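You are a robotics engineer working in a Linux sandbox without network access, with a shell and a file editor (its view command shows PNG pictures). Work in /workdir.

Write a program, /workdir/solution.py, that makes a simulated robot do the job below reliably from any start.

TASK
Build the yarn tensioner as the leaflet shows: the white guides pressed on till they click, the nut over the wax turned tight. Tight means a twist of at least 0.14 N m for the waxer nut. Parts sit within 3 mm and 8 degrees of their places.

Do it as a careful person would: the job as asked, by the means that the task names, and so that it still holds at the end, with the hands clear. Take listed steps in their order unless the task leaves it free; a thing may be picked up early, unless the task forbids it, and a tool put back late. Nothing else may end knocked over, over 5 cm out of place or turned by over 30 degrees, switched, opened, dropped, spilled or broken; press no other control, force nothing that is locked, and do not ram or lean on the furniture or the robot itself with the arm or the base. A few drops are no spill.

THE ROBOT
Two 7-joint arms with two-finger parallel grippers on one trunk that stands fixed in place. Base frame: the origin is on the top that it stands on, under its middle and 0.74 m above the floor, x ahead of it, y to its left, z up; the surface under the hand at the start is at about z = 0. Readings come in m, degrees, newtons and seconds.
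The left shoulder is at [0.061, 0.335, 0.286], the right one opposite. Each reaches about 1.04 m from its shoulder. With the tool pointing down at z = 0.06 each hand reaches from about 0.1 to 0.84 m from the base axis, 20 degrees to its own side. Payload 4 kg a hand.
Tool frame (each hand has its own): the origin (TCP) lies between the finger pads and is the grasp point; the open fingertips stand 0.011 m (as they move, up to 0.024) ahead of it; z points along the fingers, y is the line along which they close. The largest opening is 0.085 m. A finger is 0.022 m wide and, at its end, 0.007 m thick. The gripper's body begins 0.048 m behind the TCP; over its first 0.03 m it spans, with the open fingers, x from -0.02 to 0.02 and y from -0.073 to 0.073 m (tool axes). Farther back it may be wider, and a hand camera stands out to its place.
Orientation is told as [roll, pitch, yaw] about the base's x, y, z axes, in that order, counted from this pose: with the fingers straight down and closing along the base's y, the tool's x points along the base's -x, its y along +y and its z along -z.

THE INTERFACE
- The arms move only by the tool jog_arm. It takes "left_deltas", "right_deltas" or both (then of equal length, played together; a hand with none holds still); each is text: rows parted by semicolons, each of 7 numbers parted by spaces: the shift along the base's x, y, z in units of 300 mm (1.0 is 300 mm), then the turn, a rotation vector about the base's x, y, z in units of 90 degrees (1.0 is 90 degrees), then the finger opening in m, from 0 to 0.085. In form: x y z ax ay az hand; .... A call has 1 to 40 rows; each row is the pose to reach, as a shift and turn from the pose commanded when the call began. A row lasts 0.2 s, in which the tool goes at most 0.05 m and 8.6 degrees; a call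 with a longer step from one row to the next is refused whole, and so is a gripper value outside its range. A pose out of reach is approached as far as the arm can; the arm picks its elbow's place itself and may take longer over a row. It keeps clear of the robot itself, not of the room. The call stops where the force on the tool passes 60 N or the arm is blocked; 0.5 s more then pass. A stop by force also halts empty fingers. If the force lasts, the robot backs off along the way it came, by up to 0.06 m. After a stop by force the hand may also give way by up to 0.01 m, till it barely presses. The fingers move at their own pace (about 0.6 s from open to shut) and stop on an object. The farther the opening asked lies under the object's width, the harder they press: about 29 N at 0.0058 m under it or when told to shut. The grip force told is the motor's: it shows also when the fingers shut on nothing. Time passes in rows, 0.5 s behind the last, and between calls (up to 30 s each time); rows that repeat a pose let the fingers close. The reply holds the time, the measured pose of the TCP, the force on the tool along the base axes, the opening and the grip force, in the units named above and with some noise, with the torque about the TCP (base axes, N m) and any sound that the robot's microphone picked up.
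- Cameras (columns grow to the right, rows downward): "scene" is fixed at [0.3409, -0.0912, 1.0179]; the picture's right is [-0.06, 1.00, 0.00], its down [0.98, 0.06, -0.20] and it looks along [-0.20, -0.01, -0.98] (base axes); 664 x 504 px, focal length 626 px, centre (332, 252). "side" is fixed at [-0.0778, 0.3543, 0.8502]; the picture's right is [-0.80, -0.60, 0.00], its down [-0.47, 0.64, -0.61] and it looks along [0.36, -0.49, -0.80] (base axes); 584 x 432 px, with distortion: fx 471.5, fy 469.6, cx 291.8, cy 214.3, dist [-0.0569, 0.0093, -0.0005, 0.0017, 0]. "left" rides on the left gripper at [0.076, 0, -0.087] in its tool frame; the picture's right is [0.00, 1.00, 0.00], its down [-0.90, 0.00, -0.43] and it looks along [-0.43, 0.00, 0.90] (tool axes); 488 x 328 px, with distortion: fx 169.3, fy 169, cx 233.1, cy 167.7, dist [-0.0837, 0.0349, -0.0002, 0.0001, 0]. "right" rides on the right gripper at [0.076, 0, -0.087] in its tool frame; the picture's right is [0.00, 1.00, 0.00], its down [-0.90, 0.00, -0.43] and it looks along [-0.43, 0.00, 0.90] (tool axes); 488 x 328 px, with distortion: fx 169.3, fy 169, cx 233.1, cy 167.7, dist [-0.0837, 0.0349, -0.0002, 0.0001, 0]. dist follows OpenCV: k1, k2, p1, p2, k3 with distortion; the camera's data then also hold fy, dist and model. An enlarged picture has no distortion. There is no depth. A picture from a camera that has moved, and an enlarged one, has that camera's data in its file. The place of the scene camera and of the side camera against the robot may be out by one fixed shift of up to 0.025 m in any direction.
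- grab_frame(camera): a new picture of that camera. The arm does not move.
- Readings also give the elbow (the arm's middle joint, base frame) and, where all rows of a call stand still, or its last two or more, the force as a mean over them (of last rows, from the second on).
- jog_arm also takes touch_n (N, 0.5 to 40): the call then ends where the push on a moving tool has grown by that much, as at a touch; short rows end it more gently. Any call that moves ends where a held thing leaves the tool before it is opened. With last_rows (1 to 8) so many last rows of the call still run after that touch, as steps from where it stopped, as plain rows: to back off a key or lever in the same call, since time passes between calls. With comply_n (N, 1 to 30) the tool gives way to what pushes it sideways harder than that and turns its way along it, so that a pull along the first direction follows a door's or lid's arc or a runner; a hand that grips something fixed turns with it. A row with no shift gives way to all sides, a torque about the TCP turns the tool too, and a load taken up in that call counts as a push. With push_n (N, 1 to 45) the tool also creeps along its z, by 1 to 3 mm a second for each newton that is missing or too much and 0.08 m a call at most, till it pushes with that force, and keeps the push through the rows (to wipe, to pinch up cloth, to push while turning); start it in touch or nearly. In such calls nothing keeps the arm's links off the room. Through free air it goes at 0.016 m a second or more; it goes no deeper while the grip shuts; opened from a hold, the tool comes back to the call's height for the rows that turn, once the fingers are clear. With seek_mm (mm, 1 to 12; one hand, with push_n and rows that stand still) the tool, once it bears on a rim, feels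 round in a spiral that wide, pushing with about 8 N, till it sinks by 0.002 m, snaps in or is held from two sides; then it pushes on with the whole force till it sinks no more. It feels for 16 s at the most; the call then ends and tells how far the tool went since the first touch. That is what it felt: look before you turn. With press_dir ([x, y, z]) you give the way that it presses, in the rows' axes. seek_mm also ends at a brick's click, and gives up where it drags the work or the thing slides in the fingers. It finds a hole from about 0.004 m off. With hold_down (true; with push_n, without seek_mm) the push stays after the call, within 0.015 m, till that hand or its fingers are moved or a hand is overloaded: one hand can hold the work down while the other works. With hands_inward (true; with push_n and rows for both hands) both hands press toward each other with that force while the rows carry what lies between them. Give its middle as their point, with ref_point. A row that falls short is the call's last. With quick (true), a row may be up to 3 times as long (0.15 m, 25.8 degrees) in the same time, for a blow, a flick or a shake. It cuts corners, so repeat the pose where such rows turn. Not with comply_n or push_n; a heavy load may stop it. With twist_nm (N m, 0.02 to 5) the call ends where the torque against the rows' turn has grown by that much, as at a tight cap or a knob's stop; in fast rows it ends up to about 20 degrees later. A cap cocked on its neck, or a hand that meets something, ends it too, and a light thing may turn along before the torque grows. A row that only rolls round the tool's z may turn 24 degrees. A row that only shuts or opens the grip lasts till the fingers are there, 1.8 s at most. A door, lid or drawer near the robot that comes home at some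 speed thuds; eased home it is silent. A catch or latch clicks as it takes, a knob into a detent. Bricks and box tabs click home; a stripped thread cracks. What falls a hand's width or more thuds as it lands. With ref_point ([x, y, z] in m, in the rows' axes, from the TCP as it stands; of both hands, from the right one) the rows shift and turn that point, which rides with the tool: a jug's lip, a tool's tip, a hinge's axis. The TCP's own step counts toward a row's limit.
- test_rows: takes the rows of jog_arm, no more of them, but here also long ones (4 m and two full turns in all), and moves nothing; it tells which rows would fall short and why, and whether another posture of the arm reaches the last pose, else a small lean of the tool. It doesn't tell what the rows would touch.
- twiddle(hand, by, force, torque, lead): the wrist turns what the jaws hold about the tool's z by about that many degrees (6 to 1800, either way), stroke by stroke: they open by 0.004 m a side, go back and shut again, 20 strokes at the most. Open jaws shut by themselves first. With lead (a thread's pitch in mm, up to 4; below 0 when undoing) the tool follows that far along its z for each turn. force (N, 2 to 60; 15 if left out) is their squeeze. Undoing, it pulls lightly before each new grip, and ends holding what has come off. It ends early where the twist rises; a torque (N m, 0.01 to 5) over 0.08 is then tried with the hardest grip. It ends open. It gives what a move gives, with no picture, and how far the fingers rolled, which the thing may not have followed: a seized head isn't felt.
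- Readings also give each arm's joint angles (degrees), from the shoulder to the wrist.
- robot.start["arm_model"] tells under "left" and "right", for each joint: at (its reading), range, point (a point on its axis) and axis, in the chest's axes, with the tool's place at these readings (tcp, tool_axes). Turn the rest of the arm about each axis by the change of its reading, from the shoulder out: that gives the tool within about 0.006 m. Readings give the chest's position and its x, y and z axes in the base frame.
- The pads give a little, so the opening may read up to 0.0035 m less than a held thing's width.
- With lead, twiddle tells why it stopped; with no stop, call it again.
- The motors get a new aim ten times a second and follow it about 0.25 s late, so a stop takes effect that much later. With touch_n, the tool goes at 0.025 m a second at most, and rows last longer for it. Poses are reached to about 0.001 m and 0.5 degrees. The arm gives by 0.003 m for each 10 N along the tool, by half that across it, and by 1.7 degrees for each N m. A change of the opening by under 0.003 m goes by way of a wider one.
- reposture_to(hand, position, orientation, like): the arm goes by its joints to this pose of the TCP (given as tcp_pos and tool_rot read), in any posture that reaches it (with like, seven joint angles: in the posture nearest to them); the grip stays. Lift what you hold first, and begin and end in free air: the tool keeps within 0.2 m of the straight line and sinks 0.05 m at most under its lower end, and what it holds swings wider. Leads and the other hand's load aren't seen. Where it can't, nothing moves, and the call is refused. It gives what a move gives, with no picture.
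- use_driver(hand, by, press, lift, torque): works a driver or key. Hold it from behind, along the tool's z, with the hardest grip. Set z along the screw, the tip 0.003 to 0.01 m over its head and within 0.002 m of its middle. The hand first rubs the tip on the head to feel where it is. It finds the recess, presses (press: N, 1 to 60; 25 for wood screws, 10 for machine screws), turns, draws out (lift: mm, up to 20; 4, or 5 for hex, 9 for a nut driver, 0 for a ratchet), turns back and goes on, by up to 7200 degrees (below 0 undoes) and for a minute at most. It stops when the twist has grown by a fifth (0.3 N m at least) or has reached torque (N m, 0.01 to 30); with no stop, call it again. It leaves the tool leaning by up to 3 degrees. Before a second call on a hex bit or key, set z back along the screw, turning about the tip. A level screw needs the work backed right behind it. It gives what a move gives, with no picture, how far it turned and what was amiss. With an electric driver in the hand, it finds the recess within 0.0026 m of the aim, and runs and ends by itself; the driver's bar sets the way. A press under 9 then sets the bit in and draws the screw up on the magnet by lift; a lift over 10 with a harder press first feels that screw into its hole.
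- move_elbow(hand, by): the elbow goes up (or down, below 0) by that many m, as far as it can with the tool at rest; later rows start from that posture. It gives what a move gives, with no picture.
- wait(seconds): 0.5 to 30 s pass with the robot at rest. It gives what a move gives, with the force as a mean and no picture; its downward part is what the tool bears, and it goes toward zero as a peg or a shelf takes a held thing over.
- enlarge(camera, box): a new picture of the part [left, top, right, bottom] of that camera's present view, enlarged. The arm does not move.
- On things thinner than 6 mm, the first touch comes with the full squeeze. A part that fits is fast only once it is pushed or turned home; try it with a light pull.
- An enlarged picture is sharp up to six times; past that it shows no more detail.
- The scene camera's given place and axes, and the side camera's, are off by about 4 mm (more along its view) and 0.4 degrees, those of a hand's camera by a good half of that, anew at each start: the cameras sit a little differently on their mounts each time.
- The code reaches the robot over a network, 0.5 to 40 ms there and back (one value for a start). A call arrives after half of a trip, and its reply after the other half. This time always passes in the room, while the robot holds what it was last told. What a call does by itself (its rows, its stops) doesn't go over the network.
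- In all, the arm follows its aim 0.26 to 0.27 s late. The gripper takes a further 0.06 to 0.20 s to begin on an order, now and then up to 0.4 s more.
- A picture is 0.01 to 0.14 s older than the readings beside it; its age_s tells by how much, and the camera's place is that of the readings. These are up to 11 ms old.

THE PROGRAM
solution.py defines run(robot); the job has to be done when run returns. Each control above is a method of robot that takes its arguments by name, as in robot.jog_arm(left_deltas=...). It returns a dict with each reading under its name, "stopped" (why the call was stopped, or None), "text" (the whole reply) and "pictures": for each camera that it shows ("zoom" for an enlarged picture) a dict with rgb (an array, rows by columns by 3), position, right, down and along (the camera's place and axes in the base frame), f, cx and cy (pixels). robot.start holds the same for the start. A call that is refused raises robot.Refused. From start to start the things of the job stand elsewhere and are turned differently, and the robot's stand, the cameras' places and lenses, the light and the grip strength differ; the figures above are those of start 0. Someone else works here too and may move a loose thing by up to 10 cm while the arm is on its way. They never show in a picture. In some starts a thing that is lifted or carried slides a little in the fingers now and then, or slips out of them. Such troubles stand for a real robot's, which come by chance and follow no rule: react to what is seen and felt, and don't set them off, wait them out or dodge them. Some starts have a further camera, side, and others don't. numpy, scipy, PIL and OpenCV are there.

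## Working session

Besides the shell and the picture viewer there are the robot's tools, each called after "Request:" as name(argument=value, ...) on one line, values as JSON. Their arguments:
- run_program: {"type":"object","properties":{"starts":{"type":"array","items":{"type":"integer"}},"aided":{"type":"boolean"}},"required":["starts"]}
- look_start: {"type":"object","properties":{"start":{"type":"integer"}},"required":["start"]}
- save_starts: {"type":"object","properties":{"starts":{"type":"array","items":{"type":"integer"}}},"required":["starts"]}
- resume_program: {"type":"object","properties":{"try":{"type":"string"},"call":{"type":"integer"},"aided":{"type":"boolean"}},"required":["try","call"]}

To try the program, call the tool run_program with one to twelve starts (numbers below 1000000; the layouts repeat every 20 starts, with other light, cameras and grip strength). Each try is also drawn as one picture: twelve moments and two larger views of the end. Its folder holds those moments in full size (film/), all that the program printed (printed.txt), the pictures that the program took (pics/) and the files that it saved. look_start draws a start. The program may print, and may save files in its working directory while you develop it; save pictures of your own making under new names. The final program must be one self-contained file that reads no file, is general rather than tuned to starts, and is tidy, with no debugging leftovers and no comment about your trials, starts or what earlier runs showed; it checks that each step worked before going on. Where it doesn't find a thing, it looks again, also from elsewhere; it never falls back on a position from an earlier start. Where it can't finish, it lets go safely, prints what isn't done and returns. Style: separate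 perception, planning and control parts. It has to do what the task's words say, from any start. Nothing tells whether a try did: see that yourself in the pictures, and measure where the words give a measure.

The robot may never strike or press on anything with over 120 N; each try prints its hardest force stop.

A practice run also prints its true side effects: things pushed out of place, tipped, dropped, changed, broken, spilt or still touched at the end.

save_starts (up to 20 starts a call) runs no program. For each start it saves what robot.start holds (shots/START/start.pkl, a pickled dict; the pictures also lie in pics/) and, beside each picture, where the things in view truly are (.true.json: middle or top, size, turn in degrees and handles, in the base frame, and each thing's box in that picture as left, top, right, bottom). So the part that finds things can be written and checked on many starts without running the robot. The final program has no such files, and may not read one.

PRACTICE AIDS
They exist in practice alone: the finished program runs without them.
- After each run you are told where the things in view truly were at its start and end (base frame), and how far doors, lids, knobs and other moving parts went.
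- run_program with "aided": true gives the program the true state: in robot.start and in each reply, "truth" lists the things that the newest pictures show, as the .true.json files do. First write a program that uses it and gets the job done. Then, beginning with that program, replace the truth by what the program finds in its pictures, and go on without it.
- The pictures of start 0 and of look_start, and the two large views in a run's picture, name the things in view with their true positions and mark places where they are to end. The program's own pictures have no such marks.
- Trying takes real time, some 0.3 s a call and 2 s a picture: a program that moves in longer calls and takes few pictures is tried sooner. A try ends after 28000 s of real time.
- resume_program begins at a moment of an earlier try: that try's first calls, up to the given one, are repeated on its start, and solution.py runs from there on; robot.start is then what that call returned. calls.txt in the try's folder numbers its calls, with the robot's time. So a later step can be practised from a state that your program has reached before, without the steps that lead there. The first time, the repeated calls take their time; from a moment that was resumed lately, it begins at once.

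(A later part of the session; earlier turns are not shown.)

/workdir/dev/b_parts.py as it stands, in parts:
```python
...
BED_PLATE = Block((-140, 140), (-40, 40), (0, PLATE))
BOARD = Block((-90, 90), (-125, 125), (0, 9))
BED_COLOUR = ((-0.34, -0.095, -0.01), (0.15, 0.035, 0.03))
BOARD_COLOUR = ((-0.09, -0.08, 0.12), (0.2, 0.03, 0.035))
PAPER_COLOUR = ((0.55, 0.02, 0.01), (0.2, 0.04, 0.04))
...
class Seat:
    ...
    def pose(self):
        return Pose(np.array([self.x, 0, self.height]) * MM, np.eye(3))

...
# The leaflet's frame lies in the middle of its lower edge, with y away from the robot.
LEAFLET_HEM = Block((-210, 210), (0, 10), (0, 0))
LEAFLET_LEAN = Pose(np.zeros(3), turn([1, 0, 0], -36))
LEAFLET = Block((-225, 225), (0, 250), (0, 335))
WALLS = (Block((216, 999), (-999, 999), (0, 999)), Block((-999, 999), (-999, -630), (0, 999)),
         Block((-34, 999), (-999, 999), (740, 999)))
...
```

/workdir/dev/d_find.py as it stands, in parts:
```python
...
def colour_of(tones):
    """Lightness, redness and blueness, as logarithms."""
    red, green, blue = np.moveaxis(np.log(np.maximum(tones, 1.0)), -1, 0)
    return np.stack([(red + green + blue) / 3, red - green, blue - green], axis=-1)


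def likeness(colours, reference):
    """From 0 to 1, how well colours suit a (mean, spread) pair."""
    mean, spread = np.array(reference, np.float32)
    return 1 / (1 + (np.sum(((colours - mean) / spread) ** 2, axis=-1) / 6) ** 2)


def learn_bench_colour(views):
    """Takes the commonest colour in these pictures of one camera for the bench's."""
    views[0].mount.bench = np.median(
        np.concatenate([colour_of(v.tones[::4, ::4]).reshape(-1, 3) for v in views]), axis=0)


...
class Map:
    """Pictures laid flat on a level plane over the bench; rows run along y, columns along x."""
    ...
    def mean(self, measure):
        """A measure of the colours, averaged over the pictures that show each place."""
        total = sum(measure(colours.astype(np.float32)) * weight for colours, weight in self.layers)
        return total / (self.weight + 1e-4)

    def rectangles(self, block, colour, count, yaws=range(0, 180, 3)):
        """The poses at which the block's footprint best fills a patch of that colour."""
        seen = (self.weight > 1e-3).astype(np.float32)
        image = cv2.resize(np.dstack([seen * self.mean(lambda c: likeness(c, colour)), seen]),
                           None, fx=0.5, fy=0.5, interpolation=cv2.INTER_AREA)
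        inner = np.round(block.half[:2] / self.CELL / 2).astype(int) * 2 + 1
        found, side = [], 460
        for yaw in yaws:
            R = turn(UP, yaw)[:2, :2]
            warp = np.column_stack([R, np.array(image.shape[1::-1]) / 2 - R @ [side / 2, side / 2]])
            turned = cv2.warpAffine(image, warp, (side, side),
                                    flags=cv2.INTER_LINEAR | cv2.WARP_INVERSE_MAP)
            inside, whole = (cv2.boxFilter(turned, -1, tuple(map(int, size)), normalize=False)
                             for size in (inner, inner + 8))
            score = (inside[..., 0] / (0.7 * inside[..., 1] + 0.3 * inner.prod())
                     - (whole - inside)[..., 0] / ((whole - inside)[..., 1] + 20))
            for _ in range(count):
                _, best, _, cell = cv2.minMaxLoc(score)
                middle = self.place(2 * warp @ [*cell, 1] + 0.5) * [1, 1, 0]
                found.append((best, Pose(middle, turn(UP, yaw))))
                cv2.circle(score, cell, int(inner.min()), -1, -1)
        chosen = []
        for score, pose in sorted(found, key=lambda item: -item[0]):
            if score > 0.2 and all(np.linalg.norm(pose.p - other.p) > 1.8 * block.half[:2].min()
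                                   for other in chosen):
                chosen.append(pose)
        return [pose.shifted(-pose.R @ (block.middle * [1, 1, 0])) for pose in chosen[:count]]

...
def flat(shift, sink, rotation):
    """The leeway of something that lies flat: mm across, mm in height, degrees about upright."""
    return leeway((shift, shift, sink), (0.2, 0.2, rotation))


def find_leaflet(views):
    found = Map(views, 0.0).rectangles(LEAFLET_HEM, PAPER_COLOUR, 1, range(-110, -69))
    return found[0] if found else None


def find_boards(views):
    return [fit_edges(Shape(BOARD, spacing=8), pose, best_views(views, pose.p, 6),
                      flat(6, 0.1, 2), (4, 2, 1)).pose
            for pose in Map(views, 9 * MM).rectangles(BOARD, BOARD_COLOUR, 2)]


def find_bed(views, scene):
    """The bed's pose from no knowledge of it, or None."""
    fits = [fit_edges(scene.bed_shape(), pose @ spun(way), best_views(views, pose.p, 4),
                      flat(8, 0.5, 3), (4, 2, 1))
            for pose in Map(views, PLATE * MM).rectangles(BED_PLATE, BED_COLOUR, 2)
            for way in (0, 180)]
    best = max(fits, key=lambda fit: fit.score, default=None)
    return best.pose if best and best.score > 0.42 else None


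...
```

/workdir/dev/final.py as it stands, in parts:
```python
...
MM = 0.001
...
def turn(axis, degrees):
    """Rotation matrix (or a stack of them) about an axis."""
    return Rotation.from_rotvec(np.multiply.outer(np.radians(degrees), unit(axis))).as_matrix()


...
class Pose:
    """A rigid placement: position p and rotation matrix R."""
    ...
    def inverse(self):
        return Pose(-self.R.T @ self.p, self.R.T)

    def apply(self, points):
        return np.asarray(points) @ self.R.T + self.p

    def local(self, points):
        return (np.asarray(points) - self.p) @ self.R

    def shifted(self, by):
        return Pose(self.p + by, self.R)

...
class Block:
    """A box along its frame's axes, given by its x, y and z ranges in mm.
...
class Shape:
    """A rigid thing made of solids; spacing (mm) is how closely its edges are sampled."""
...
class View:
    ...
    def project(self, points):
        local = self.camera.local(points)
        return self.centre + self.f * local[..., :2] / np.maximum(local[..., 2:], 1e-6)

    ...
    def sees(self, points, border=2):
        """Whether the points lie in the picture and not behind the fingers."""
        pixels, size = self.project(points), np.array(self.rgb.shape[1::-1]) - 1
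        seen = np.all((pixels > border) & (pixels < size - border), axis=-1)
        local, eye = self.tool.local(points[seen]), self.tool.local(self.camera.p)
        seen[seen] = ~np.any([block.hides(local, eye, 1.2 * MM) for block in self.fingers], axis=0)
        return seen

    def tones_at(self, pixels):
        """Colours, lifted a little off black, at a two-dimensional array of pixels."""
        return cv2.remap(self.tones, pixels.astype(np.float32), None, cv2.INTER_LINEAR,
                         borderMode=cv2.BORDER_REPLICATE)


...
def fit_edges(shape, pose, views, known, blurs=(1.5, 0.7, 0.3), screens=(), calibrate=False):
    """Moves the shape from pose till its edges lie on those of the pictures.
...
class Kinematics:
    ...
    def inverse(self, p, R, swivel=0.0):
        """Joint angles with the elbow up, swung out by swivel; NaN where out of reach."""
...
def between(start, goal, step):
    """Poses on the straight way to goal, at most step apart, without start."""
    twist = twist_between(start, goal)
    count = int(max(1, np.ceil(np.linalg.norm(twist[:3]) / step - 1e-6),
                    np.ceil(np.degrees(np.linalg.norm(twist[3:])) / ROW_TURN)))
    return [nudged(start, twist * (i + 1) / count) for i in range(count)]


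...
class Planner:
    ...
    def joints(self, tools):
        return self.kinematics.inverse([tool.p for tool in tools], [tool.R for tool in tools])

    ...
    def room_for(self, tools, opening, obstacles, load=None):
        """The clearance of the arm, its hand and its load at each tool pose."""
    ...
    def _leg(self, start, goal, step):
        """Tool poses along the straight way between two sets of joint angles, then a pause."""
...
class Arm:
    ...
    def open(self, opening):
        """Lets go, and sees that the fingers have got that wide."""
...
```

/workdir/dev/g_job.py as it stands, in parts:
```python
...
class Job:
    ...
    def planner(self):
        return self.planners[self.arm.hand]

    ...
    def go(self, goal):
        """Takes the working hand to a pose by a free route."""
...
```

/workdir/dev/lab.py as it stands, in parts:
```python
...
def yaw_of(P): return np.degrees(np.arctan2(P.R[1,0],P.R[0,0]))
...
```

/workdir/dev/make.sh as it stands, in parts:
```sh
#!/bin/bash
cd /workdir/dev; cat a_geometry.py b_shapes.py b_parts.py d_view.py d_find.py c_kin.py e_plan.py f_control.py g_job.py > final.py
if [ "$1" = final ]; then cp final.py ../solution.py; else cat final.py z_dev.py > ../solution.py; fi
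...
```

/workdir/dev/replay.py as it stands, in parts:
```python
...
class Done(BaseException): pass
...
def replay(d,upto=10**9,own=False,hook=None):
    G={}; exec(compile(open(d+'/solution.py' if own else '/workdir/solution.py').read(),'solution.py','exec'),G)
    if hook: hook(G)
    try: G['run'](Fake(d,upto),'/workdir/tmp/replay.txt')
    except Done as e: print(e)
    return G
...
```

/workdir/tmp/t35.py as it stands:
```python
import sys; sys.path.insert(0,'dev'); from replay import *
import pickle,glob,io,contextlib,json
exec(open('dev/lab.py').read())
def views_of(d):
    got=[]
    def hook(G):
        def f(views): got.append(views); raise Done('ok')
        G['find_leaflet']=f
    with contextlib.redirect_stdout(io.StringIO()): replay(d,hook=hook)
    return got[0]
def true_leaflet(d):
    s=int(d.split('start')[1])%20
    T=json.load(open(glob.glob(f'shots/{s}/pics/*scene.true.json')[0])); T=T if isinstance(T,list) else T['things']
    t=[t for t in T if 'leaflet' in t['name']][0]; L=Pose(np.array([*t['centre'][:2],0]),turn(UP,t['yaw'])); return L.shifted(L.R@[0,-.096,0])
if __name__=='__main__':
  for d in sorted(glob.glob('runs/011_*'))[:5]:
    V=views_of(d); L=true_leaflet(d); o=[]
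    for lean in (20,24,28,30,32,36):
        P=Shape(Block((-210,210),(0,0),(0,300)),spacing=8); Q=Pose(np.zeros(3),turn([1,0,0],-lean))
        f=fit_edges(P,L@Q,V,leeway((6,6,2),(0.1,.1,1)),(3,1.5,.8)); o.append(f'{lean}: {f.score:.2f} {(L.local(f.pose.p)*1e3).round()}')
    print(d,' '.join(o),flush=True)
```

```bash
cd /workdir; cp -r dev tmp/dev_bak2; python - <<'E'
import sys; sys.path.insert(0,'dev'); from ed import F
F('b_parts.py').between('LEAFLET_HEM = ','WALLS = ','''LEAFLET_LEAN = Pose(np.zeros(3), turn([1, 0, 0], -28))
LEAFLET_PAGE = Shape(Block((-210, 210), (0, 0), (0, 300)), spacing=8)
LEAFLET_PRINT = Block((-210, 210), (0, 120), (0, 0))
LEAFLET = Block((-215, 215), (0, 250), (0, 305))
''')
f=F('d_find.py')
f.sub('''    def rectangles(self, block, colour, count, yaws=range(0, 180, 3)):
        """The poses at which the block's footprint best fills a patch of that colour."""
        seen = (self.weight > 1e-3).astype(np.float32)
        image = cv2.resize(np.dstack([seen * self.mean(lambda c: likeness(c, colour)), seen]),
                           None, fx=0.5, fy=0.5, interpolation=cv2.INTER_AREA)
''','''    def rectangles(self, block, measure, count, yaws=range(0, 180, 3), rim=8):
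        """The poses at which a measure is high on the block's footprint and low on its rim."""
        seen = (self.weight > 1e-3).astype(np.float32)
        image = cv2.resize(np.dstack([seen * self.mean(measure), seen]), None, fx=0.5, fy=0.5,
                           interpolation=cv2.INTER_AREA)
''').sub("for size in (inner, inner + 8))","for size in (inner, inner + rim))")
f.between('def find_leaflet(views):','def find_boards','''def print_likeness(colours):
    """From 0 to 1, how much a flat picture looks like paper with print on it."""
    edges = np.minimum(np.hypot(*np.gradient(colours[..., 0])) / 0.08, 1)
    edges, paper = (cv2.GaussianBlur(image, (0, 0), 4)
                    for image in (edges, likeness(colours, PAPER_COLOUR)))
    return np.minimum(6 * edges * paper, 1)


def find_leaflet(views):
    """The leaflet's pose, or None."""
    pages = Map(views, 0.0).rectangles(LEAFLET_PRINT, print_likeness, 1, range(-110, -69, 2), 20)
    fits = [fit_edges(LEAFLET_PAGE, (page @ LEAFLET_LEAN).shifted(page.R @ [across, back, 0]),
                      views, flat(15, 0.5, 3), (8, 3, 1.2))
            for page, across, back in product(pages, (-0.03, 0, 0.03), (-0.015, 0.005))]
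    best = max(fits, key=lambda fit: fit.score, default=None)
    return best.pose @ LEAFLET_LEAN.inverse() if best and best.score > 0.35 else None


''')
f.sub("for pose in Map(views, 9 * MM).rectangles(BOARD, BOARD_COLOUR, 2)]","for pose in Map(views, 9 * MM).rectangles(BOARD, coloured(BOARD_COLOUR), 2)]")
f.sub(".rectangles(BED_PLATE, BED_COLOUR, 2)",".rectangles(BED_PLATE, coloured(BED_COLOUR), 2)")
f.sub('''def learn_bench_colour''','''def coloured(reference):
    return lambda colours: likeness(colours, reference)


def learn_bench_colour''')
E
cat > tmp/t36.py <<'E'
__name__='x'; exec(open('tmp/t35.py').read())
for d in sorted(glob.glob('runs/011_*'))+sorted(glob.glob('runs/009_*')):
    V=views_of(d); L=true_leaflet(d); t=time.time()
    m=Map(V,0.0); pages=m.rectangles(LEAFLET_PRINT,print_likeness,1,range(-110,-69,2),20)
    fits=[fit_edges(LEAFLET_PAGE,(page@LEAFLET_LEAN).shifted(page.R@[a,b,0]),V,flat(15,.5,3),(8,3,1.2)) for page,a,b in product(pages,(-.03,0,.03),(-.015,.005))]
    fits.sort(key=lambda f:-f.score)
    print(d,[(L.local(p.p)*1e3).round()[:2] for p in pages],' '.join(f'{f.score:.2f}{(L.local(f.pose.p)*1e3).round()[:2]}' for f in fits),round(time.time()-t),flush=True)
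E
OMP_NUM_THREADS=1 python tmp/t36.py
```

```text
runs/011_start20 [array([-15., -16.])] 0.55[-3.  6.] 0.55[-3.  6.] 0.51[-1.  3.] 0.51[-11.   6.] 0.47[-1. -2.] 0.18[-37. -17.] 4
runs/011_start22 [array([-7., 58.])] 0.31[18. 51.] 0.31[11. 56.] 0.30[19. 54.] 0.30[10. 51.] 0.28[-13.  57.] 0.24[-22.  52.] 3
runs/011_start26 [array([-46.,  -7.])] 0.77[-4.  2.] 0.77[-4.  2.] 0.64[-25.   2.] 0.60[-52.   2.] 0.59[-109.    1.] 0.50[-91.   3.] 2
runs/011_start27 [array([-4., 21.])] 0.60[8. 5.] 0.53[1. 7.] 0.32[-20.   4.] 0.28[ 9. 41.] 0.24[30. 37.] 0.22[-19.  28.] 2
runs/011_start29 [array([-592.,  211.])] 0.47[-627.  248.] 0.44[-624.  247.] 0.40[-617.  242.] 0.29[-591.  238.] 0.23[-586.  224.] 0.23[-630.  243.] 2
runs/011_start30 [array([ 27., -14.])] 0.71[-2.  0.] 0.71[-2. -0.] 0.71[-2.  0.] 0.71[-1.  0.] 0.68[4. 0.] 0.53[38.  0.] 3
runs/011_start31 [array([10., -7.])] 0.72[-2.  2.] 0.72[-2.  2.] 0.72[-2.  2.] 0.72[-2.  2.] 0.68[7. 2.] 0.52[27.  2.] 3
runs/011_start33 [array([-12.,  -7.])] 0.69[ 0. -4.] 0.62[-1. -0.] 0.62[-1. -0.] 0.62[-1. -0.] 0.52[-8.  0.] 0.39[-48.   3.] 2
runs/011_start35 [array([-169.,   66.])] 0.32[-204.   58.] 0.29[-116.   75.] 0.29[-201.   37.] 0.25[-137.   40.] 0.23[-155.   37.] 0.21[-166.   75.] 2
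runs/011_start36 [array([ 19., -20.])] 0.68[ 2. -1.] 0.68[ 2. -1.] 0.68[ 2. -1.] 0.51[73. -1.] 0.43[-1. -4.] 0.26[ 65. -17.] 3
runs/011_start37 [array([-18.,  -7.])] 0.72[-2.  2.] 0.72[-2.  2.] 0.72[-2.  2.] 0.72[-2.  2.] 0.60[-11.   2.] 0.41[-51.   3.] 2
runs/011_start38 [array([-25.,  -6.])] 0.77[1. 1.] 0.77[1. 1.] 0.77[1. 1.] 0.77[1. 1.] 0.59[-55.   1.] 0.59[-55.   1.] 2
runs/009_start1 [array([52., 84.])] 0.58[78. 98.] 0.56[69. 99.] 0.49[13. 99.] 0.37[39. 80.] 0.34[40. 75.] 0.31[91. 86.] 2
runs/009_start4 [array([-11., -10.])] 0.77[-1.  0.] 0.77[-1.  0.] 0.77[-1.  0.] 0.77[-1.  0.] 0.63[-8.  1.] 0.52[-54.   1.] 3
runs/009_start5 [array([-39.,  66.])] 0.38[ 4. 66.] 0.37[10. 59.] 0.33[ 1. 57.] 0.30[-51.  78.] 0.30[-52.  79.] 0.22[-55.  52.] 2
```

```bash
cd /workdir; cp tmp/dev_bak2/d_find.py dev/d_find.py; python - <<'E'
import sys; sys.path.insert(0,'dev'); from ed import F
F('b_parts.py').between('LEAFLET_LEAN = ','WALLS = ','''LEAFLET_HEM = Block((-210, 210), (0, 10), (0, 0))
LEAFLET_LEAN = Pose(np.zeros(3), turn([1, 0, 0], -28))
LEAFLET = Block((-215, 215), (0, 250), (0, 305))
''')
f=F('d_find.py')
f.sub("cv2.circle(score, cell, int(inner.min()), -1, -1)","cv2.ellipse(score, cell, tuple(map(int, inner)), 0, 0, 360, -1, -1)")
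f.sub('''            if score > 0.2 and all(np.linalg.norm(pose.p - other.p) > 1.8 * block.half[:2].min()
                                   for other in chosen):''','''            if score > 0.2 and all(np.any(np.abs(other.local(pose.p)[:2]) > 1.8 * block.half[:2])
                                   for other in chosen):''')
f.between('def find_leaflet(views):','def find_boards','''def margin_contrast(leaflet, views):
    """How much lighter than their surroundings the leaflet's lower, left and right margins are."""
    page, half, run = leaflet @ LEAFLET_LEAN, LEAFLET_HEM.half[0], np.linspace(0.05, 0.95, 20)
    contrasts = []
    for start, way, outward in (((-half, 0, 0), (2 * half, 0, 0), (0, 0, -1)),
                                ((-half, 0, 0), (0, 0, 0.12), (-1, 0, 0)),
                                ((half, 0, 0), (0, 0, 0.12), (1, 0, 0))):
        pairs = page.apply(start + np.outer(run, way) + np.multiply.outer(
            [[-4 * MM], [8 * MM]], outward))
        steps = [0.0]
        for view in views:
            seen = pairs[:, view.sees(pairs).all(axis=0)]
            if seen.size:
                inner, outer = colour_of(view.tones_at(view.project(seen)))[..., 0]
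                steps.extend(np.clip(inner - outer, -0.3, 0.3))
        contrasts.append(np.mean(steps))
    return sum(contrasts)


def find_leaflet(views):
    """The leaflet's pose, from the white lines that may be its lower margin, or None."""
    poses = [hem.shifted(hem.R @ [across, back, 0])
             for hem in Map(views, 0.0).rectangles(LEAFLET_HEM, PAPER_COLOUR, 5, range(-110, -69))
             for across, back in product(np.arange(-0.06, 0.061, 0.005), (-0.002, 0.002))]
    contrasts = [margin_contrast(pose, views) for pose in poses]
    return poses[np.argmax(contrasts)] if max(contrasts, default=0) > 0.4 else None


''')
E
cat > tmp/t36.py <<'E'
__name__='x'; exec(open('tmp/t35.py').read())
for d in sorted(glob.glob('runs/011_*'))+sorted(glob.glob('runs/009_*')):
    V=views_of(d); L=true_leaflet(d); t=time.time(); o=[]
    for hem in Map(V, 0.0).rectangles(LEAFLET_HEM, PAPER_COLOUR, 5, range(-110, -69)):
        P=[hem.shifted(hem.R @ [a,b,0]) for a,b in product(np.arange(-0.06, 0.061, 0.005), (-0.002, 0.002))]
        c=[margin_contrast(p,V) for p in P]; i=np.argmax(c); o.append(f'{c[i]:.2f}{(L.local(P[i].p)*1e3).round()[:2]}{yaw_of(P[i])-yaw_of(L):.0f}')
    print(d[5:],' '.join(o),round(time.time()-t),flush=True)
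E
OMP_NUM_THREADS=1 python tmp/t36.py
```

```text
011_start20 0.29[-4. 42.]1 0.51[-5.  4.]-1 0.29[-94. 171.]-7 6
011_start22 0.83[4. 2.]0 0.21[-33.  12.]-5 0.29[ 6. 84.]-2 0.25[-711.  211.]1 9
011_start26 0.85[-3.  5.]-1 0.15[-144.   19.]-6 0.21[197.  15.]5 0.08[-276. -605.]4 0.66[-43.  84.]-7 11
011_start27 0.82[-3.  2.]0 0.20[-214.   16.]-6 0.25[20. 61.]2 6
011_start29 0.75[-3.  3.]-1 0.34[18. 59.]0 5
011_start30 0.74[-3.  0.]0 0.27[-16.  43.]1 0.17[-202.   11.]-5 5
011_start31 0.70[-2.  2.]-1 0.28[ 8. 62.]-1 5
011_start33 0.27[-718.  189.]1 0.78[-0. -1.]-1 0.36[-234.  202.]1 0.42[-7. 57.]-3 0.14[-469. -599.]2 8
011_start35 0.73[-4.  4.]-1 0.40[-149.   94.]-3 0.27[-203.   20.]-7 0.11[ -36. -579.]1 0.18[204.  12.]5 9
011_start36 0.82[ 1. -1.]0 0.36[21. 43.]0 0.20[  3. 175.]-2 7
011_start37 0.88[-2.  2.]0 0.30[81. 90.]0 0.24[-205.   18.]-6 0.27[-5. 56.]-2 6
011_start38 0.76[-1.  3.]0 0.29[-201.   17.]-6 0.57[-17.  79.]0 0.24[265.  16.]5 5
009_start1 0.73[4. 5.]0 0.10[-256. -595.]0 0.24[-203.   21.]-6 0.33[39. 95.]11 5
009_start4 0.89[0. 2.]0 0.34[-865.  187.]-2 0.17[-43.  10.]-6 0.28[-862.  197.]-6 0.47[-5. 70.]0 6
009_start5 0.71[-3.  3.]-2 0.36[-12.  87.]-2 0.15[-269. -580.]-2 5
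```

```bash
cd /workdir; cat > tmp/t37.py <<'E'
import sys; sys.path.insert(0,'dev'); from replay import *
def why(G,P,tool,opening,obs,load=None):
    nb=P.neighbour; P.neighbour=[]; g=[(P.room_for([tool],opening,[o],load)[0],i) for i,o in enumerate(obs+nb)]; P.neighbour=nb
    d,i=min(g); o=(obs+nb)[i]; return f'{d*1e3:.1f} {type(o[0]).__name__}#{i}/{len(obs)} {(o[1].p*1e3).round()}'
def explain(G,P,start,goal,opening,load):
    Pose,facing,UP=G['Pose'],G['facing'],G['UP']
    obstacles=P.scene.obstacles(); ends=P.room_for([start,goal],opening,obstacles,load)
    print('  start',start.p,start.axis,P.joints([start]).round(),'goal',goal.p,goal.axis,P.joints([goal]).round(),ends*1e3)
    outward=np.sign(P.kinematics.shoulder[1])
    detours=[Pose(np.array([0.33, outward * y, 0.3]), facing(0)) for y in (0.3, 0.1)]
    for detour,height in G['product']([[]]+[[d] for d in detours[1:]],(0,0.1,.2,.34)):
        raised=[pose.shifted(UP*max(height-pose.p[2],0)) for pose in (start,goal)]
        stops=P.joints([start,raised[0],*detour,raised[1],goal])
        if np.isnan(stops).any(): print('   nan',height); continue
        path=[start]+[p for a,b in zip(stops,stops[1:]) for p in P._leg(a,b,.025)]
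        r=P.room_for(path,opening,obstacles,load); i=np.argmin(r)
        print('   ',len(detour),height,len(path),i,why(G,P,path[i],opening,obstacles,load),np.isnan(P.joints(path)).any(), (r[:12]*1e3).round(),(r[-12:]*1e3).round())
def hook(G):
    route=G['Planner'].route; go=G['Job'].go
    def g(self,goal):
        if self.planner.route(self.arm.aim,goal,self.arm.width,self.arm.load) is None:
            print('no route at call',len(G['_LOG']),self.arm.hand); explain(G,self.planner,self.arm.aim,goal,self.arm.width,self.arm.load); raise Done('x')
        go(self,goal)
    G['Job'].go=g
if __name__=='__main__':
    replay('runs/'+sys.argv[1],own=True,hook=hook)
E
(OMP_NUM_THREADS=1 python tmp/t37.py 011_start35 > tmp/o1.txt 2>&1 &  OMP_NUM_THREADS=1 python tmp/t37.py 011_start36 > tmp/o2.txt 2>&1; wait); cat tmp/o1.txt tmp/o2.txt; sed -n '1,200p' runs/011_start36/log.txt | cut -c1-200 | sed -n '8,90p'
```

```text
no route at call 101 left
  start [ 0.27 -0.25  0.11] [ 0.26  0.   -0.97] [[77. 50.  0. 69. 17. 59. 94.]] goal [0.11 0.52 0.44] [ 0.  0. -1.] [[-75. -15.   0.  95.  -0. 100.  -0.]] [ 6. 30.]
    0 0 53 2 -17.0 Block#37/35 [ 260. -330.  440.] False [  6.  -9. -17. -11.  -7.   2.  18.  30.  30.  30.  30.  30.] [30. 30. 30. 30. 30. 30. 30. 30. 30. 30. 30. 30.]
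    0 0.1 53 2 -17.0 Block#37/35 [ 260. -330.  440.] False [  6.  -9. -17. -11.  -7.   2.  18.  30.  30.  30.  30.  30.] [30. 30. 30. 30. 30. 30. 30. 30. 30. 30. 30. 30.]
    0 0.2 56 6 -38.2 Block#39/35 [ 260. -330.  440.] False [  6.  -0. -11. -17. -22. -22. -38. -35. -24. -12.   4.  23.] [30. 30. 30. 30. 30. 30. 30. 30. 30. 30. 30. 30.]
    0 0.34 61 9 -51.2 Block#39/35 [ 260. -330.  440.] False [  6.  -3. -13. -20. -26. -33. -38. -45. -49. -51. -48. -48.] [30. 30. 30. 30. 30. 30. 30. 30. 30. 30. 30. 30.]
    1 0 53 3 -12.6 Block#39/35 [ 260. -330.  440.] False [  6.  -3.  -9. -13.  -8.   2.  14.  27.  30.  30.  30.  30.] [30. 30. 30. 30. 30. 30. 30. 30. 30. 30. 30. 30.]
    1 0.1 53 3 -12.6 Block#39/35 [ 260. -330.  440.] False [  6.  -3.  -9. -13.  -8.   2.  14.  27.  30.  30.  30.  30.] [30. 30. 30. 30. 30. 30. 30. 30. 30. 30. 30. 30.]
    1 0.2 58 6 -31.2 Block#39/35 [ 260. -330.  440.] False [  6.  -0. -11. -17. -22. -22. -31. -30. -19.  -7.   6.  19.] [30. 30. 30. 30. 30. 30. 30. 30. 30. 30. 30. 30.]
    1 0.34 64 9 -51.2 Block#39/35 [ 260. -330.  440.] False [  6.  -3. -13. -20. -26. -33. -38. -45. -49. -51. -48. -48.] [30. 30. 30. 30. 30. 30. 30. 30. 30. 30. 30. 30.]
built 1 real 108 cpu 105
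x
Trouble with the porcelain guide on the pin by the outer post: it does not snap on.
no route at call 173 left
  start [ 0.04 -0.16  0.09] [-0.38 -0.66 -0.64] [[ 71.  42.   0. 135.  52. -48.  -4.]] goal [-0.05 -0.22  0.09] [ 0.77  0.   -0.64] [[ 123.   66.   -0.   56.   40.   90. -135.]] [ 8.79 30.  ]
    0 0 22 11 -74.3 Lathe#2/34 [0. 0. 0.] False [  9.  10.  16.   5. -13. -26. -34. -39. -50. -56. -70. -74.] [-70. -74. -67. -61. -59. -44. -25.  -2.  19.  30.  30.  30.]
    0 0.1 26 13 -78.7 Lathe#2/34 [0. 0. 0.] False [  9.   9.   9.  19.  23.  19.   2. -10. -26. -41. -50. -55.] [-64. -63. -60. -46. -26.  -2.  19.  30.  30.  30.  30.  30.]
    0 0.2 34 17 -83.5 Lathe#2/34 [0. 0. 0.] False [  9.  10.  10.  10.   9.   9.   9.  30.  30.  22.   2. -19.] [-39. -15.  10.  30.  30.  30.  30.  30.  30.  30.  30.  30.]
    0 0.34 60 33 -76.7 Lathe#2/34 [0. 0. 0.] False [ 9. 16. 24. 30. 30. 30. 30. 30. 30. 30. 30. 30.] [28. 30. 30. 30. 30. 30. 30. 30. 30. 30. 30. 30.]
    1 0 53 43 -71.1 Lathe#2/34 [0. 0. 0.] False [ 9. 14. 22. 28. 30. 30. 30. 30. 30. 30. 30. 30.] [-58. -62. -71. -71. -53. -37. -20.  -4.  12.  28.  30.  30.]
    1 0.1 56 44 -70.8 Lathe#2/34 [0. 0. 0.] False [ 9.  9.  9. 21. 30. 30. 30. 30. 30. 30. 30. 30.] [-71. -69. -53. -36. -20.  -3.  12.  28.  30.  30.  30.  30.]
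    1 0.2 64 48 -71.9 Lathe#2/34 [0. 0. 0.] False [ 9. 10. 10. 10.  9.  9.  9. 24. 30. 30. 30. 30.] [-28.  -6.  12.  28.  30.  30.  30.  30.  30.  30.  30.  30.]
    1 0.34 77 55 -77.8 Lathe#2/34 [0. 0. 0.] False [ 9. 16. 24. 30. 30. 30. 30. 30. 30. 30. 30. 30.] [28. 30. 30. 30. 30. 30. 30. 30. 30. 30. 30. 30.]
built 1 real 134 cpu 132
x
  76.9 #54     mount [ 2.12  0.54 -0.82 -2.65  1.1  -0.04] [0.45 0.57 1.08 1.02 1.85 3.42]
  76.9 #54   > calibrate  left
 105.7 #68    = fit_bed fit<[307.   -6.5  -1.2] z[ 0. -0.  1.] x-86.1>s0.71 e4.98 
 105.7 #68     mount [-0.65  0.4  -2.34  2.56 -1.78 -0.16] [0.45 0.57 1.08 1.16 1.82 3.43]
 105.7 #68   = find_parts  (63s)
 105.7 #68     loose 
              steel disc<[206.3  79.6   4.1] z[-0. -0.  1.] x-0.0>c0.75 
              blue weight<[ 31.9 190.7  10.6] z[-0. -0.  1.] x0.0>c0.71 
              wax cover<[ 175.1 -231.4   14.4] z[-0.  0.  1.] x0.0>c0.70 
              wax roll<[202.7 -89.    9.9] z[0. 0. 1.] x-0.0>c0.69 
              red weight<[104.9  53.    7.6] z[-0.  0.  1.] x0.0>c0.67 
              brass cup<[223.5 187.   12.4] z[-0.01 -0.47  0.88] x88.8>c0.62 
              steel disc<[401.1 340.9   9.7] z[ 0.34 -0.01  0.94] x89.9>c0.62 
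              waxer nut<[  76.9 -245.4    7.8] z[-0.  0.  1.] x0.0>c0.62 
              brass cup<[453.6 255.1   3.5] z[0. 0. 1.] x-0.0>c0.58 
              porcelain guide<[ 288.4 -304.    27.5] z[-0. -0.  1.] x-0.0>c0.48 
              porcelain guide<[   9.9 -216.1   18.2] z[0. 0. 1.] x-0.0>c0.43 
   doubt ['[ 286.6 -385.4   14.5]', '[392.4 302.8  17.6]', '[ 638.4 -258.4   16.9]', '[ 308.4 -149.1   31.5]']
 105.7 #68   > fill  the porcelain guide on the pin by the outer post
 105.7 #68    > look_closely  [ 288.4 -304.    27.5]
 142.4 #72    = look_closely porcelain guide<[ 289.5 -305.4   25.9] z[ 0. -0.  1.] x0.0>c0.70 (3s)
 142.4 #72    = plan_fitting T(left p0 g<[ 0.   0.  16.9] z[ 0.  0. -1.] x-30.0> o34 goal<[299.  114.2  53.9] z[-0.  0. -1.] x-86.1> c0.7) 
 142.4 #72    > pick  T(left p0 g<[ 0.   0.  16.9] z[ 0.  0. -1.] x-30.0> o34 goal<[299.  114.2  53.9] z[-0.  0. -1.] x-86.1> c0.7)
 148.3 #74     = fit_again <[ 289.7 -305.4   26.1] z[ 0. -0.  1.] x0.0> 
 150.9 #77        . jog_arm {'touch_n': 4} [ 290.8 -305.3   42.9] F [0.0, -0.1, 0.6] M [-0.02, 0.04, 0.04] R [0.2, 0.0, 150.1]  w 0.0341 0.0   
 154.6 #78    > lift 
 154.6 #79        . jog_arm {'touch_n': 8} [ 289.8 -305.7   55.3] F [-0.1, 0.0, -0.5] M [-0.01, 0.03, -0.03] R [0.0, 0.0, 150.1]  w 0.018 26.3   
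 157.4 #81     = fit_held porcelain guide<[-0.6  0.5 17.3] z[ 0.01 -0.   -1.  ] x-29.9>c0.77 
 157.4 #81    > thread  the porcelain guide on the pin by the outer post
 162.3 #83     = fit_bed fit<[306.6  -7.1  -1.5] z[ 0. -0.  1.] x-86.1>s0.70 e0.48 
 164.0 #85     = fit_held porcelain guide<[ 3.6 -0.1 25.9] z[-0.44  0.01 -0.9 ] x-32.7>c0.40 
 164.0 #86     = fit_bed fit<[306.6  -7.   -1.5] z[ 0.01 -0.    1.  ] x-86.2>s0.72 e0.80 
 164.0 #86     > lower  the porcelain guide on the pin by the outer post <[295.8 106.1  61.6] z[ 0.16  0.41 -0.9 ] x-113.5> 0.0000
 167.4 #88         . jog_arm {'touch_n': 5} [295.3 107.   71. ] F [-0.1, 0.1, -0.1] M [-0.01, 0.0, 0.0] R [0.5, -26.2, 66.5]  w 0.018 26.5   
 170.2 #88     = lower True 
 170.2 #88    > press_home  the porcelain guide on the pin by the outer post 0
 170.2 #89        . jog_arm {'touch_n': 9} [296.1 105.5  67.6] F [1.2, -1.6, 1.5] M [-0.03, 0.0, -0.02] R [0.5, -26.1, 66.5]  w 0.018 25.9 stopped in row 9 (left hand): the force on the tool changed b
 174.5 #92        . jog_arm {'touch_n': 14} [296.  104.9  67.7] F [0.2, -0.4, 1.7] M [-0.02, 0.0, -0.04] R [0.5, -26.1, 66.5]  w 0.018 25.8 stopped in row 8 (left hand): the force on the tool changed 
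 178.6 #95        . jog_arm {'touch_n': 20} [296.9 105.3  67.6] F [0.9, -0.8, 0.8] M [0.02, 0.0, 0.01] R [0.5, -26.2, 66.6]  w 0.018 25.9 stopped in row 11 (left hand): the force on the tool changed b
 183.2 #98        . jog_arm {'touch_n': 1.8} [295.6 104.8  72. ] F [-0.7, -0.1, 0.2] M [-0.02, 0.02, 0.0] R [0.5, -26.1, 66.6]  w 0.018 25.6   
 185.7 #98     = is_held_down False 
 185.7 #98     ! press_home it does not snap on
 185.7 #98    > recover 
 185.7 #99        . jog_arm {'touch_n': 1.8} [295.7 105.9  77.6] F [0.5, 0.3, -0.2] M [0.01, 0.0, 0.04] R [0.5, -26.1, 66.6]  w 0.018 26.0   
 188.3 #99     = is_held_down False 
 188.3 #99     > put_aside 
 190.1 #100     > set_down  [<[200.    0.   17.6] z[0. 0. 1.] x0.0> <[325.  225.   26.6] z[0. 0. 1.] x0.0>]
 194.2 #103         . jog_arm {'touch_n': 2.5} [195.3  -6.4  36.8] F [-0.3, -0.2, -0.2] M [-0.01, 0.0, -0.02] R [0.3, -26.0, 59.7]  w 0.018 26.2   
 205.0 #107   > check  the porcelain guide on the pin by the outer post
 208.3 #111    = fit_bed fit<[307.1  -6.3  -1.7] z[ 0.01 -0.    1.  ] x-86.1>s0.69 e0.81 
 208.3 #111    = find_on_post None 
 211.2 #114    = fit_bed fit<[306.7  -6.6  -2. ] z[ 0. -0.  1.] x-86.2>s0.73 e0.77 
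 211.2 #114    = find_on_post None 
 211.2 #114   > look_closely  [199.4   0.7  11.9]
 234.5 #123   = look_closely porcelain guide<[194.9  -9.    7.9] z[-0.47 -0.88  0.01] x61.9>c0.65 (14s)
 234.5 #123   = plan_fitting None 
 234.5 #123   > relay  porcelain guide<[194.9  -9.    7.9] z[-0.47 -0.88  0.01] x61.9>c0.65 the porcelain guide on the pin by the outer post
 234.5 #123    = plan_fitting T(left p0 g<[ 0.   0.  16.9] z[ 0.  0. -1.] x-150.0> o34 goal<[299.  114.1  53.3] z[-0.  0. -1.] x-86.2> c0.7) 
 234.5 #123    = plan_relay T(left p60 g<[18.9  0.  12. ] z[-0.87 -0.   -0.5 ] x-180.0> o34 goal<[ 275.  -231.1   38.6] z[-0.   -0.87 -0.5 ] x-90.0> c4.5) (10s)
 234.5 #123    > pick  T(left p60 g<[18.9  0.  12. ] z[-0.87 -0.   -0.5 ] x-180.0> o34 goal<[ 275.  -231.1   38.6] z[-0.   -0.87 -0.5 ] x-90.0> c4.5)
 264.4 #125     = fit_again <[194.8  -9.    8.1] z[-0.47 -0.88  0.01] x61.9> 
 267.0 #128        . jog_arm {'touch_n': 4} [189.  -19.1  26.4] F [1.2, 0.0, 0.9] M [-0.02, 0.01, 0.04] R [-0.1, -29.7, 62.0]  w 0.0343 0.0   
 271.1 #129    > lift 
 271.1 #130        . jog_arm {'touch_n': 8} [188.9 -18.9  38.6] F [0.5, -0.5, 0.7] M [-0.04, -0.01, 0.0] R [0.0, -29.7, 62.0]  w 0.0174 39.0   
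 273.8 #132     = fit_held porcelain guide<[-1.4 -1.3 21.9] z[ 0.87 -0.   -0.5 ] x-179.8>c0.70 
 273.8 #132    > set_down  [<[ 275.  -250.    26.6] z[0. 0. 1.] x90.0>]
 284.1 #136        . jog_arm {'touch_n': 2.5} [ 274.2 -231.6   40.5] F [0.2, -0.8, 0.3] M [0.0, -0.02, -0.03] R [-0.3, 60.5, 89.7]  w 0.0174 38.7 stopped in row 17 (left hand): the force on the tool c
 291.5 #138   > look_closely  [ 275.5 -250.    28.5]
 300.4 #144   = look_closely porcelain guide<[ 274.7 -250.5   27. ] z[ 0. -0.  1.] x0.0>c0.60 
 300.4 #144   = plan_fitting T(left p0 g<[ 0.   0.  16.9] z[ 0.  0. -1.] x-75.0> o34 goal<[299.  114.1  53.3] z[-0.  0. -1.] x-86.2> c0.7) 
 300.4 #144   > pick  T(left p0 g<[ 0.   0.  16.9] z[ 0.  0. -1.] x-75.0> o34 goal<[299.  114.1  53.3] z[-0.  0. -1.] x-86.2> c0.7)
 307.2 #146    = fit_again <[ 275.6 -250.8   26.5] z[ 0. -0.  1.] x0.0> 
 309.9 #149       . jog_arm {'touch_n': 4} [ 276.1 -251.1   43.5] F [0.9, -0.4, 0.0] M [-0.04, 0.01, 0.02] R [0.3, -0.2, 104.9]  w 0.0342 0.0   
 313.6 #150   > lift 
 313.6 #151       . jog_arm {'touch_n': 8} [ 276.  -250.6   55.2] F [-0.1, -0.9, -0.1] M [0.02, 0.02, 0.01] R [0.0, -0.1, 105.0]  w 0.0179 25.3   
 316.4 #153    = fit_held porcelain guide<[-0.3 -0.7 16.5] z[ 0.01 -0.   -1.  ] x-75.1>c0.69 
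 316.4 #153   > thread  the porcelain guide on the pin by the outer post
 320.8 #155    = fit_bed fit<[306.9  -6.8  -1.9] z[ 0. -0.  1.] x-86.1>s0.73 e0.48 
 322.3 #157    = fit_held porcelain guide<[-0.7 -1.5 15.7] z[ 0.01 -0.01 -1.  ] x-75.1>c0.67 
 322.3 #158    = fit_bed fit<[306.8  -6.8  -1.8] z[ 0.01 -0.    1.  ] x-86.1>s0.73 e0.90 
 322.3 #158    > lower  the porcelain guide on the pin by the outer post <[297.3 114.1  52.3] z[-0.01 -0.01 -1.  ] x-116.3> 0.0000
 324.0 #160        . jog_arm {'touch_n': 5} [297.4 113.9  60.6] F [0.1, -0.7, -0.7] M [-0.01, 0.01, -0.03] R [0.1, 0.7, 63.7]  w 0.0179 25.0   
 326.7 #160    = lower True 
```

```bash
cd /workdir; grep -n "" runs/011_start30/log.txt | cut -c1-260 | sed -n '10,24p'; grep -n "!\|stopped\|posture\|short\|plan_fit\|plan_relay\|> fill" runs/011_start30/log.txt | grep -v "changed by as much" | cut -c1-330 | head -70
```

```text
10:  97.1 #66    = fit_bed fit<[238.2  12.3   0.6] z[-0. -0.  1.] x-91.5>s0.70 e5.03 
11:  97.1 #66     mount [ 0.56 -1.94  1.91  1.45 -1.02 -1.52] [0.44 0.56 1.08 1.07 1.82 3.42]
12:  97.1 #66   = find_parts  (51s)
13:  97.1 #66     loose 
14:              steel disc<[225.2 445.    2.3] z[-0.02  0.05  1.  ] x91.8>c0.76 
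15:              brass cup<[393.2 258.8  13.8] z[-0. -0.  1.] x-0.0>c0.69 
16:              blue weight<[322.9 158.7  12.1] z[-0.  0.  1.] x-0.0>c0.68 
17:              wax roll<[  42.1 -248.9    8.4] z[0. 0. 1.] x-0.0>c0.66 
18:              steel disc<[410.  367.2  11.3] z[0.32 0.02 0.95] x90.4>c0.65 
19:              wax cover<[317.   -8.1   3.6] z[0. 0. 1.] x-0.0>c0.64 
20:              waxer nut<[327.8  58.8   7. ] z[-0. -0.  1.] x0.0>c0.55 
21:              brass cup<[ 69.6 243.8   3.2] z[-0.  0.  1.] x0.0>c0.52 
22:              red weight<[108.   46.5   5.4] z[-0. -0.  1.] x-0.0>c0.51 
23:              porcelain guide<[ 259.8 -143.6   15.1] z[ 0.19 -0.98 -0.07] x-84.1>c0.39 
24:              porcelain guide<[ 257.  -211.5   28.3] z[ 0.25 -0.27  0.93] x4.1>c0.37 
1:   0.0 #3       . reposture_to {} [259.6 329.8 339.8] F [-0.6, 0.2, 0.7] M [0.01, 0.0, 0.0] R [-0.2, 0.0, -179.9]  w 0.0851 0.0   
2:   8.4 #4       . reposture_to {} [ 260.  -329.5  339.7] F [-0.4, -0.5, 0.2] M [0.0, 0.0, 0.02] R [0.2, 0.0, 179.9]  w 0.0854 0.0   
26:  97.1 #66   > fill  the porcelain guide on the pin by the outer post
29: 148.1 #76    = plan_fitting T(left p12 g<[ 9.4  2.6 10.7] z[-0.2  -0.05 -0.98] x15.2> o34 goal<[241.2 123.6  49.3] z[ 0.01  0.21 -0.98] x-91.5> c3.2) (5s)
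49: 198.0 #103  > fill  the porcelain guide on the pin by the waxer
52: 206.8 #108   = plan_fitting T(left p0 g<[ 0.   0.  16.9] z[ 0.  0. -1.] x0.0> o34 goal<[ 235.  -109.9   53.6] z[-0.    0.01 -1.  ] x-91.6> c0.7) 
72: 242.9 #133  > fill  the steel disc on the outer post
75: 262.7 #142   = plan_fitting T(left p0 g<[ 0.   0.  18.9] z[ 0.  0. -1.] x-87.9> o56 goal<[239.7  76.1  44. ] z[-0.    0.01 -1.  ] x-91.3> c2.4) 
78: 270.9 #144    ! pick it is no longer where it was seen
95: 299.7 #156   = plan_fitting T(left p22 g<[ 0.   0.3 21.4] z[-0.   -0.37 -0.93] x90.0> o56 goal<[239.7  75.7  46.5] z[ 0.01  0.38 -0.92] x-91.3> c4.5) 
103: 315.2 #165    ! thread the left arm has no free route
112: 343.4 #180   = plan_fitting T(right p0 g<[ 0.   0.  18.9] z[ 0.  0. -1.] x165.0> o56 goal<[239.7  76.1  44. ] z[-0.    0.01 -1.  ] x13.7> c2.3) 
131: 387.4 #204  > fill  the steel disc on the middle post
134: 396.2 #209   = plan_fitting T(right p22 g<[-0.  -0.3 21.4] z[ 0.    0.37 -0.93] x90.0> o56 goal<[239.5   7.5  45.6] z[ 0.01  0.37 -0.93] x88.0> c4.5) 
142: 414.9 #219       posture right (np.float64(0.06019184796145107), np.float64(56.08003745789481)) [ 95.8  19.4  34.2 133.6 -17.4  11.8  -5. ] [[ 68.89  17.94   0.   132.66  37.75  13.98 -61.08]]
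154: 433.2 #233  > fill  the brass cup on the outer post
157: 441.0 #237   = plan_fitting T(left p0 g<[ 0.   0.  19.6] z[ 0.  0. -1.] x30.0> o56 goal<[242.   73.5  54. ] z[-0. -0. -1.] x-91.9> c2.2) 
159: 452.3 #239       posture right (np.float64(0.1056282686902449), np.float64(45.462888646013766)) [ 15.5 -18.9  27.1  95.    8.8 101.8 -17.8] [[-29.96 -15.    -0.    94.48   0.03 100.5   -0.03]]
177: 487.2 #264  > fill  the brass cup on the middle post
179: 494.8 #267       . jog_arm {} [419.8 133.6 232. ] F [0.4, 0.0, 2.0] M [-0.12, -0.02, -0.07] R [28.7, 38.0, -77.2]  w 0.0852 0.9 stopped in row 27 (right hand): the force on the tool passed its limit at 80 N (the readings are from after th  
180: 500.8 #267    ! look_closely the right arm did not get where it was sent
183: 501.9 #269       . jog_arm {} [470.4 126.9 232.1] F [-0.1, -0.7, 2.2] M [-0.02, 0.09, 0.0] R [-6.8, 32.0, -155.8]  w 0.0848 0.1 stopped in row 11 (right hand): the force on the tool passed its limit at 65 N (the readings are from after th  
184: 504.8 #269    ! look_closely the right arm did not get where it was sent
187: 505.8 #271       . jog_arm {} [436.8 136.5 228.7] F [-1.1, 0.2, 1.7] M [-0.11, 0.06, 0.14] R [-11.6, 21.9, -167.0]  w 0.0852 0.5 stopped in row 4 (right hand): the force on the tool passed its limit at 76 N (the readings are from after the  
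188: 507.2 #271    ! look_closely the right arm did not get where it was sent
191: 508.0 #273       . jog_arm {} [410.2 143.3 226.2] F [3.3, 1.7, 1.2] M [-0.19, 0.2, -0.01] R [-8.0, 13.9, -163.6]  w 0.0852 0.3 stopped in row 3 (right hand): the force on the tool passed its limit at 74 N (the readings are from after the  
192: 509.4 #273    ! look_closely the right arm did not get where it was sent
195: 510.2 #275       . jog_arm {} [393.7 149.5 222.6] F [0.5, -0.6, 3.3] M [-0.09, 0.03, 0.05] R [-7.7, 12.0, -163.9]  w 0.0852 0.8 stopped in row 4 (right hand): the force on the tool passed its limit at 80 N (the readings are from after the  
196: 511.5 #275    ! look_closely the right arm did not get where it was sent
199: 512.3 #277       . jog_arm {} [383.6 152.2 221.5] F [-0.2, 0.6, 4.0] M [-0.1, -0.02, -0.02] R [-6.5, 9.2, -162.9]  w 0.0852 0.0 stopped in row 3 (right hand): the force on the tool passed its limit at 86 N (the readings are from after the  
200: 513.5 #277    ! look_closely the right arm did not get where it was sent
203: 514.3 #279       . jog_arm {} [380.2 152.7 220.8] F [-0.2, -0.2, 2.5] M [-0.08, -0.01, 0.04] R [-6.2, 7.5, -162.5]  w 0.0845 0.0 stopped in row 3 (right hand): the force on the tool passed its limit at 67 N (the readings are from after the  
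204: 515.5 #279    ! look_closely the right arm did not get where it was sent
207: 516.3 #281       . jog_arm {} [377.8 152.7 220.2] F [-1.2, -0.6, 3.6] M [-0.06, -0.1, 0.02] R [-5.5, 6.9, -162.6]  w 0.0853 0.4 stopped in row 3 (right hand): the force on the tool passed its limit at 86 N (the readings are from after the  
208: 517.6 #281    ! look_closely the right arm did not get where it was sent
211: 518.4 #283       . jog_arm {} [369.9 153.9 220. ] F [-0.6, -0.9, 4.7] M [-0.06, -0.01, 0.1] R [-5.3, 5.8, -162.6]  w 0.0853 0.1 stopped in row 3 (right hand): the force on the tool passed its limit at 88 N (the readings are from after the  
212: 519.7 #283    ! look_closely the right arm did not get where it was sent
215: 520.5 #285       . jog_arm {} [369.5 153.8 220. ] F [0.5, -0.7, 4.2] M [-0.07, 0.08, 0.11] R [-5.4, 6.0, -162.6]  w 0.0849 0.0 stopped in row 3 (right hand): the force on the tool passed its limit at 82 N (the readings are from after the  
216: 521.7 #285    ! look_closely the right arm did not get where it was sent
219: 522.5 #287       . jog_arm {} [365.6 152.2 219.2] F [1.9, 1.4, 6.5] M [-0.18, 0.13, -0.03] R [-4.3, 3.2, -162.2]  w 0.0849 0.0 stopped in row 3 (right hand): the force on the tool passed its limit at 83 N (the readings are from after the  
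220: 523.8 #287    ! look_closely the right arm did not get where it was sent
223: 524.6 #289       . jog_arm {} [367.4 154.  220. ] F [1.5, -1.3, 4.9] M [-0.03, 0.06, 0.08] R [-5.2, 6.1, -162.4]  w 0.0846 0.1 stopped in row 3 (right hand): the force on the tool passed its limit at 83 N (the readings are from after the  
224: 525.9 #289    ! look_closely the right arm did not get where it was sent
226: 526.7 #290   ! fill the brass cup on the middle post did not go on in 12 tries
```

```bash
cd /workdir; for s in 22 29 31 37 38; do echo "=== $s"; grep -n -B3 "! .*\(did not get\|no free route\)" runs/011_start$s/log.txt | cut -c1-300; done; echo; grep "fit_bed" runs/011_start30/log.txt | cut -c1-100 | awk 'NR%3==1'
```

```text
=== 22
81- 266.1 #139    = fit_bed fit<[233.4 -98.3   1.4] z[-0. -0.  1.] x127.2>s0.71 e1.16 
82- 266.1 #139    > lower  the porcelain guide on the pin by the outer post <[ 324.6 -188.3   35.5] z[-0.92 -0.36  0.13] x17.2> 0.0000
83- 266.1 #140        . jog_arm {} [ 326.8 -193.6   81.1] F [-1.0, -0.2, -0.3] M [0.03, -0.04, 0.03] R [-0.7, 63.5, 20.8]  w 0.0176 26.9 stopped in row 2 (left hand): the arm was blocked; the commanded pose is now the measured one  
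84: 268.0 #140     ! lower the left arm did not get where it was sent
85: 268.0 #140    ! thread the left arm did not get where it was sent
=== 29
164-right joints allow a turn about the tool's z of: [230.0, -130.0]
165-chest position: [-0.0002, -0.0, 0.2857]
166-c
167: 546.5 #254    ! thread the right arm did not get where it was sent
=== 31
56-right_tcp_pos: [0.1125, -0.5221, 0.4414]
57-right_tool_rot: [-0.2, -0.1, 105.2]
58-right_ft_force: [0.2, 0.3, -0
59: 200.6 #107    ! pick the left arm did not get where it was sent
--
89-right_tcp_pos: [0.1124, -0.5221, 0.4414]
90-right_tool_rot: [-0.2, -0.1, 105.2]
91-right_ft_force: [0.5, -1.0, -
92: 256.0 #129    ! pick the left fingers did not get the porcelain guide
--
117-right_tcp_pos: [0.1124, -0.5221, 0.4414]
118-right_tool_rot: [-0.2, -0.1, 105.2]
119-right_ft_force: [0.2, -0.3, 0
120: 296.4 #147    ! pick the left arm did not get where it was sent
--
164-right_tcp_pos: [0.1124, -0.5221, 0.4414]
165-right_tool_rot: [-0.2, -0.1, 105.2]
166-right_ft_force: [0.8, -0.5, 0
167: 456.8 #208    ! pick the left arm did not get where it was sent
=== 37
300- 906.5 #436    = fit_held wax roll<[-0.3 -0.3 16.2] z[-0.01 -0.   -1.  ] x-136.1>c0.67 
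301- 906.5 #436   > thread  the wax roll on the square post
302- 906.5 #437       . jog_arm {} [169.2  -3.1  94.1] F [0.7, 0.4, -0.8] M [-0.04, -0.03, 0.01] R [0.3, -0.4, 81.4]  w 0.0332 0.0 stopped in row 9 (left hand): the held thing left the tool; the commanded pose is now the measured one  
303: 909.2 #437    ! thread the left arm did not get where it was sent
=== 38
63- 275.8 #128  > fill  the porcelain guide on the pin by the waxer
64- 275.8 #128   > look_closely  [ 542.4 -240.7   18. ]
65- 289.7 #133   > search  [ 542.4 -240.7   18. ]
66: 292.9 #135    ! search the left arm has no free route

  72.7 #54    = fit_bed fit<[239.6  11.3  -0.9] z[0. 0. 1.] x-91.8>s0.64 e5.04 
 181.3 #91     = fit_bed fit<[238.   12.5  -0.3] z[-0. -0.  1.] x-91.8>s0.72 e0.94 
 226.0 #122    = fit_bed fit<[238.4  13.5  -0.3] z[ 0.   -0.01  1.  ] x-91.6>s0.51 e0.66 
 372.5 #195    = fit_bed fit<[239.6  11.6  -0.7] z[ 0. -0.  1.] x-91.7>s0.55 e1.22 
 416.4 #223    = fit_bed fit<[239.6  11.8  -0.7] z[0. 0. 1.] x-91.9>s0.64 e1.27 
 472.2 #254    = fit_bed fit<[238.3  12.5   0.4] z[ 0. -0.  1.] x-91.5>s0.64 e1.42 
```

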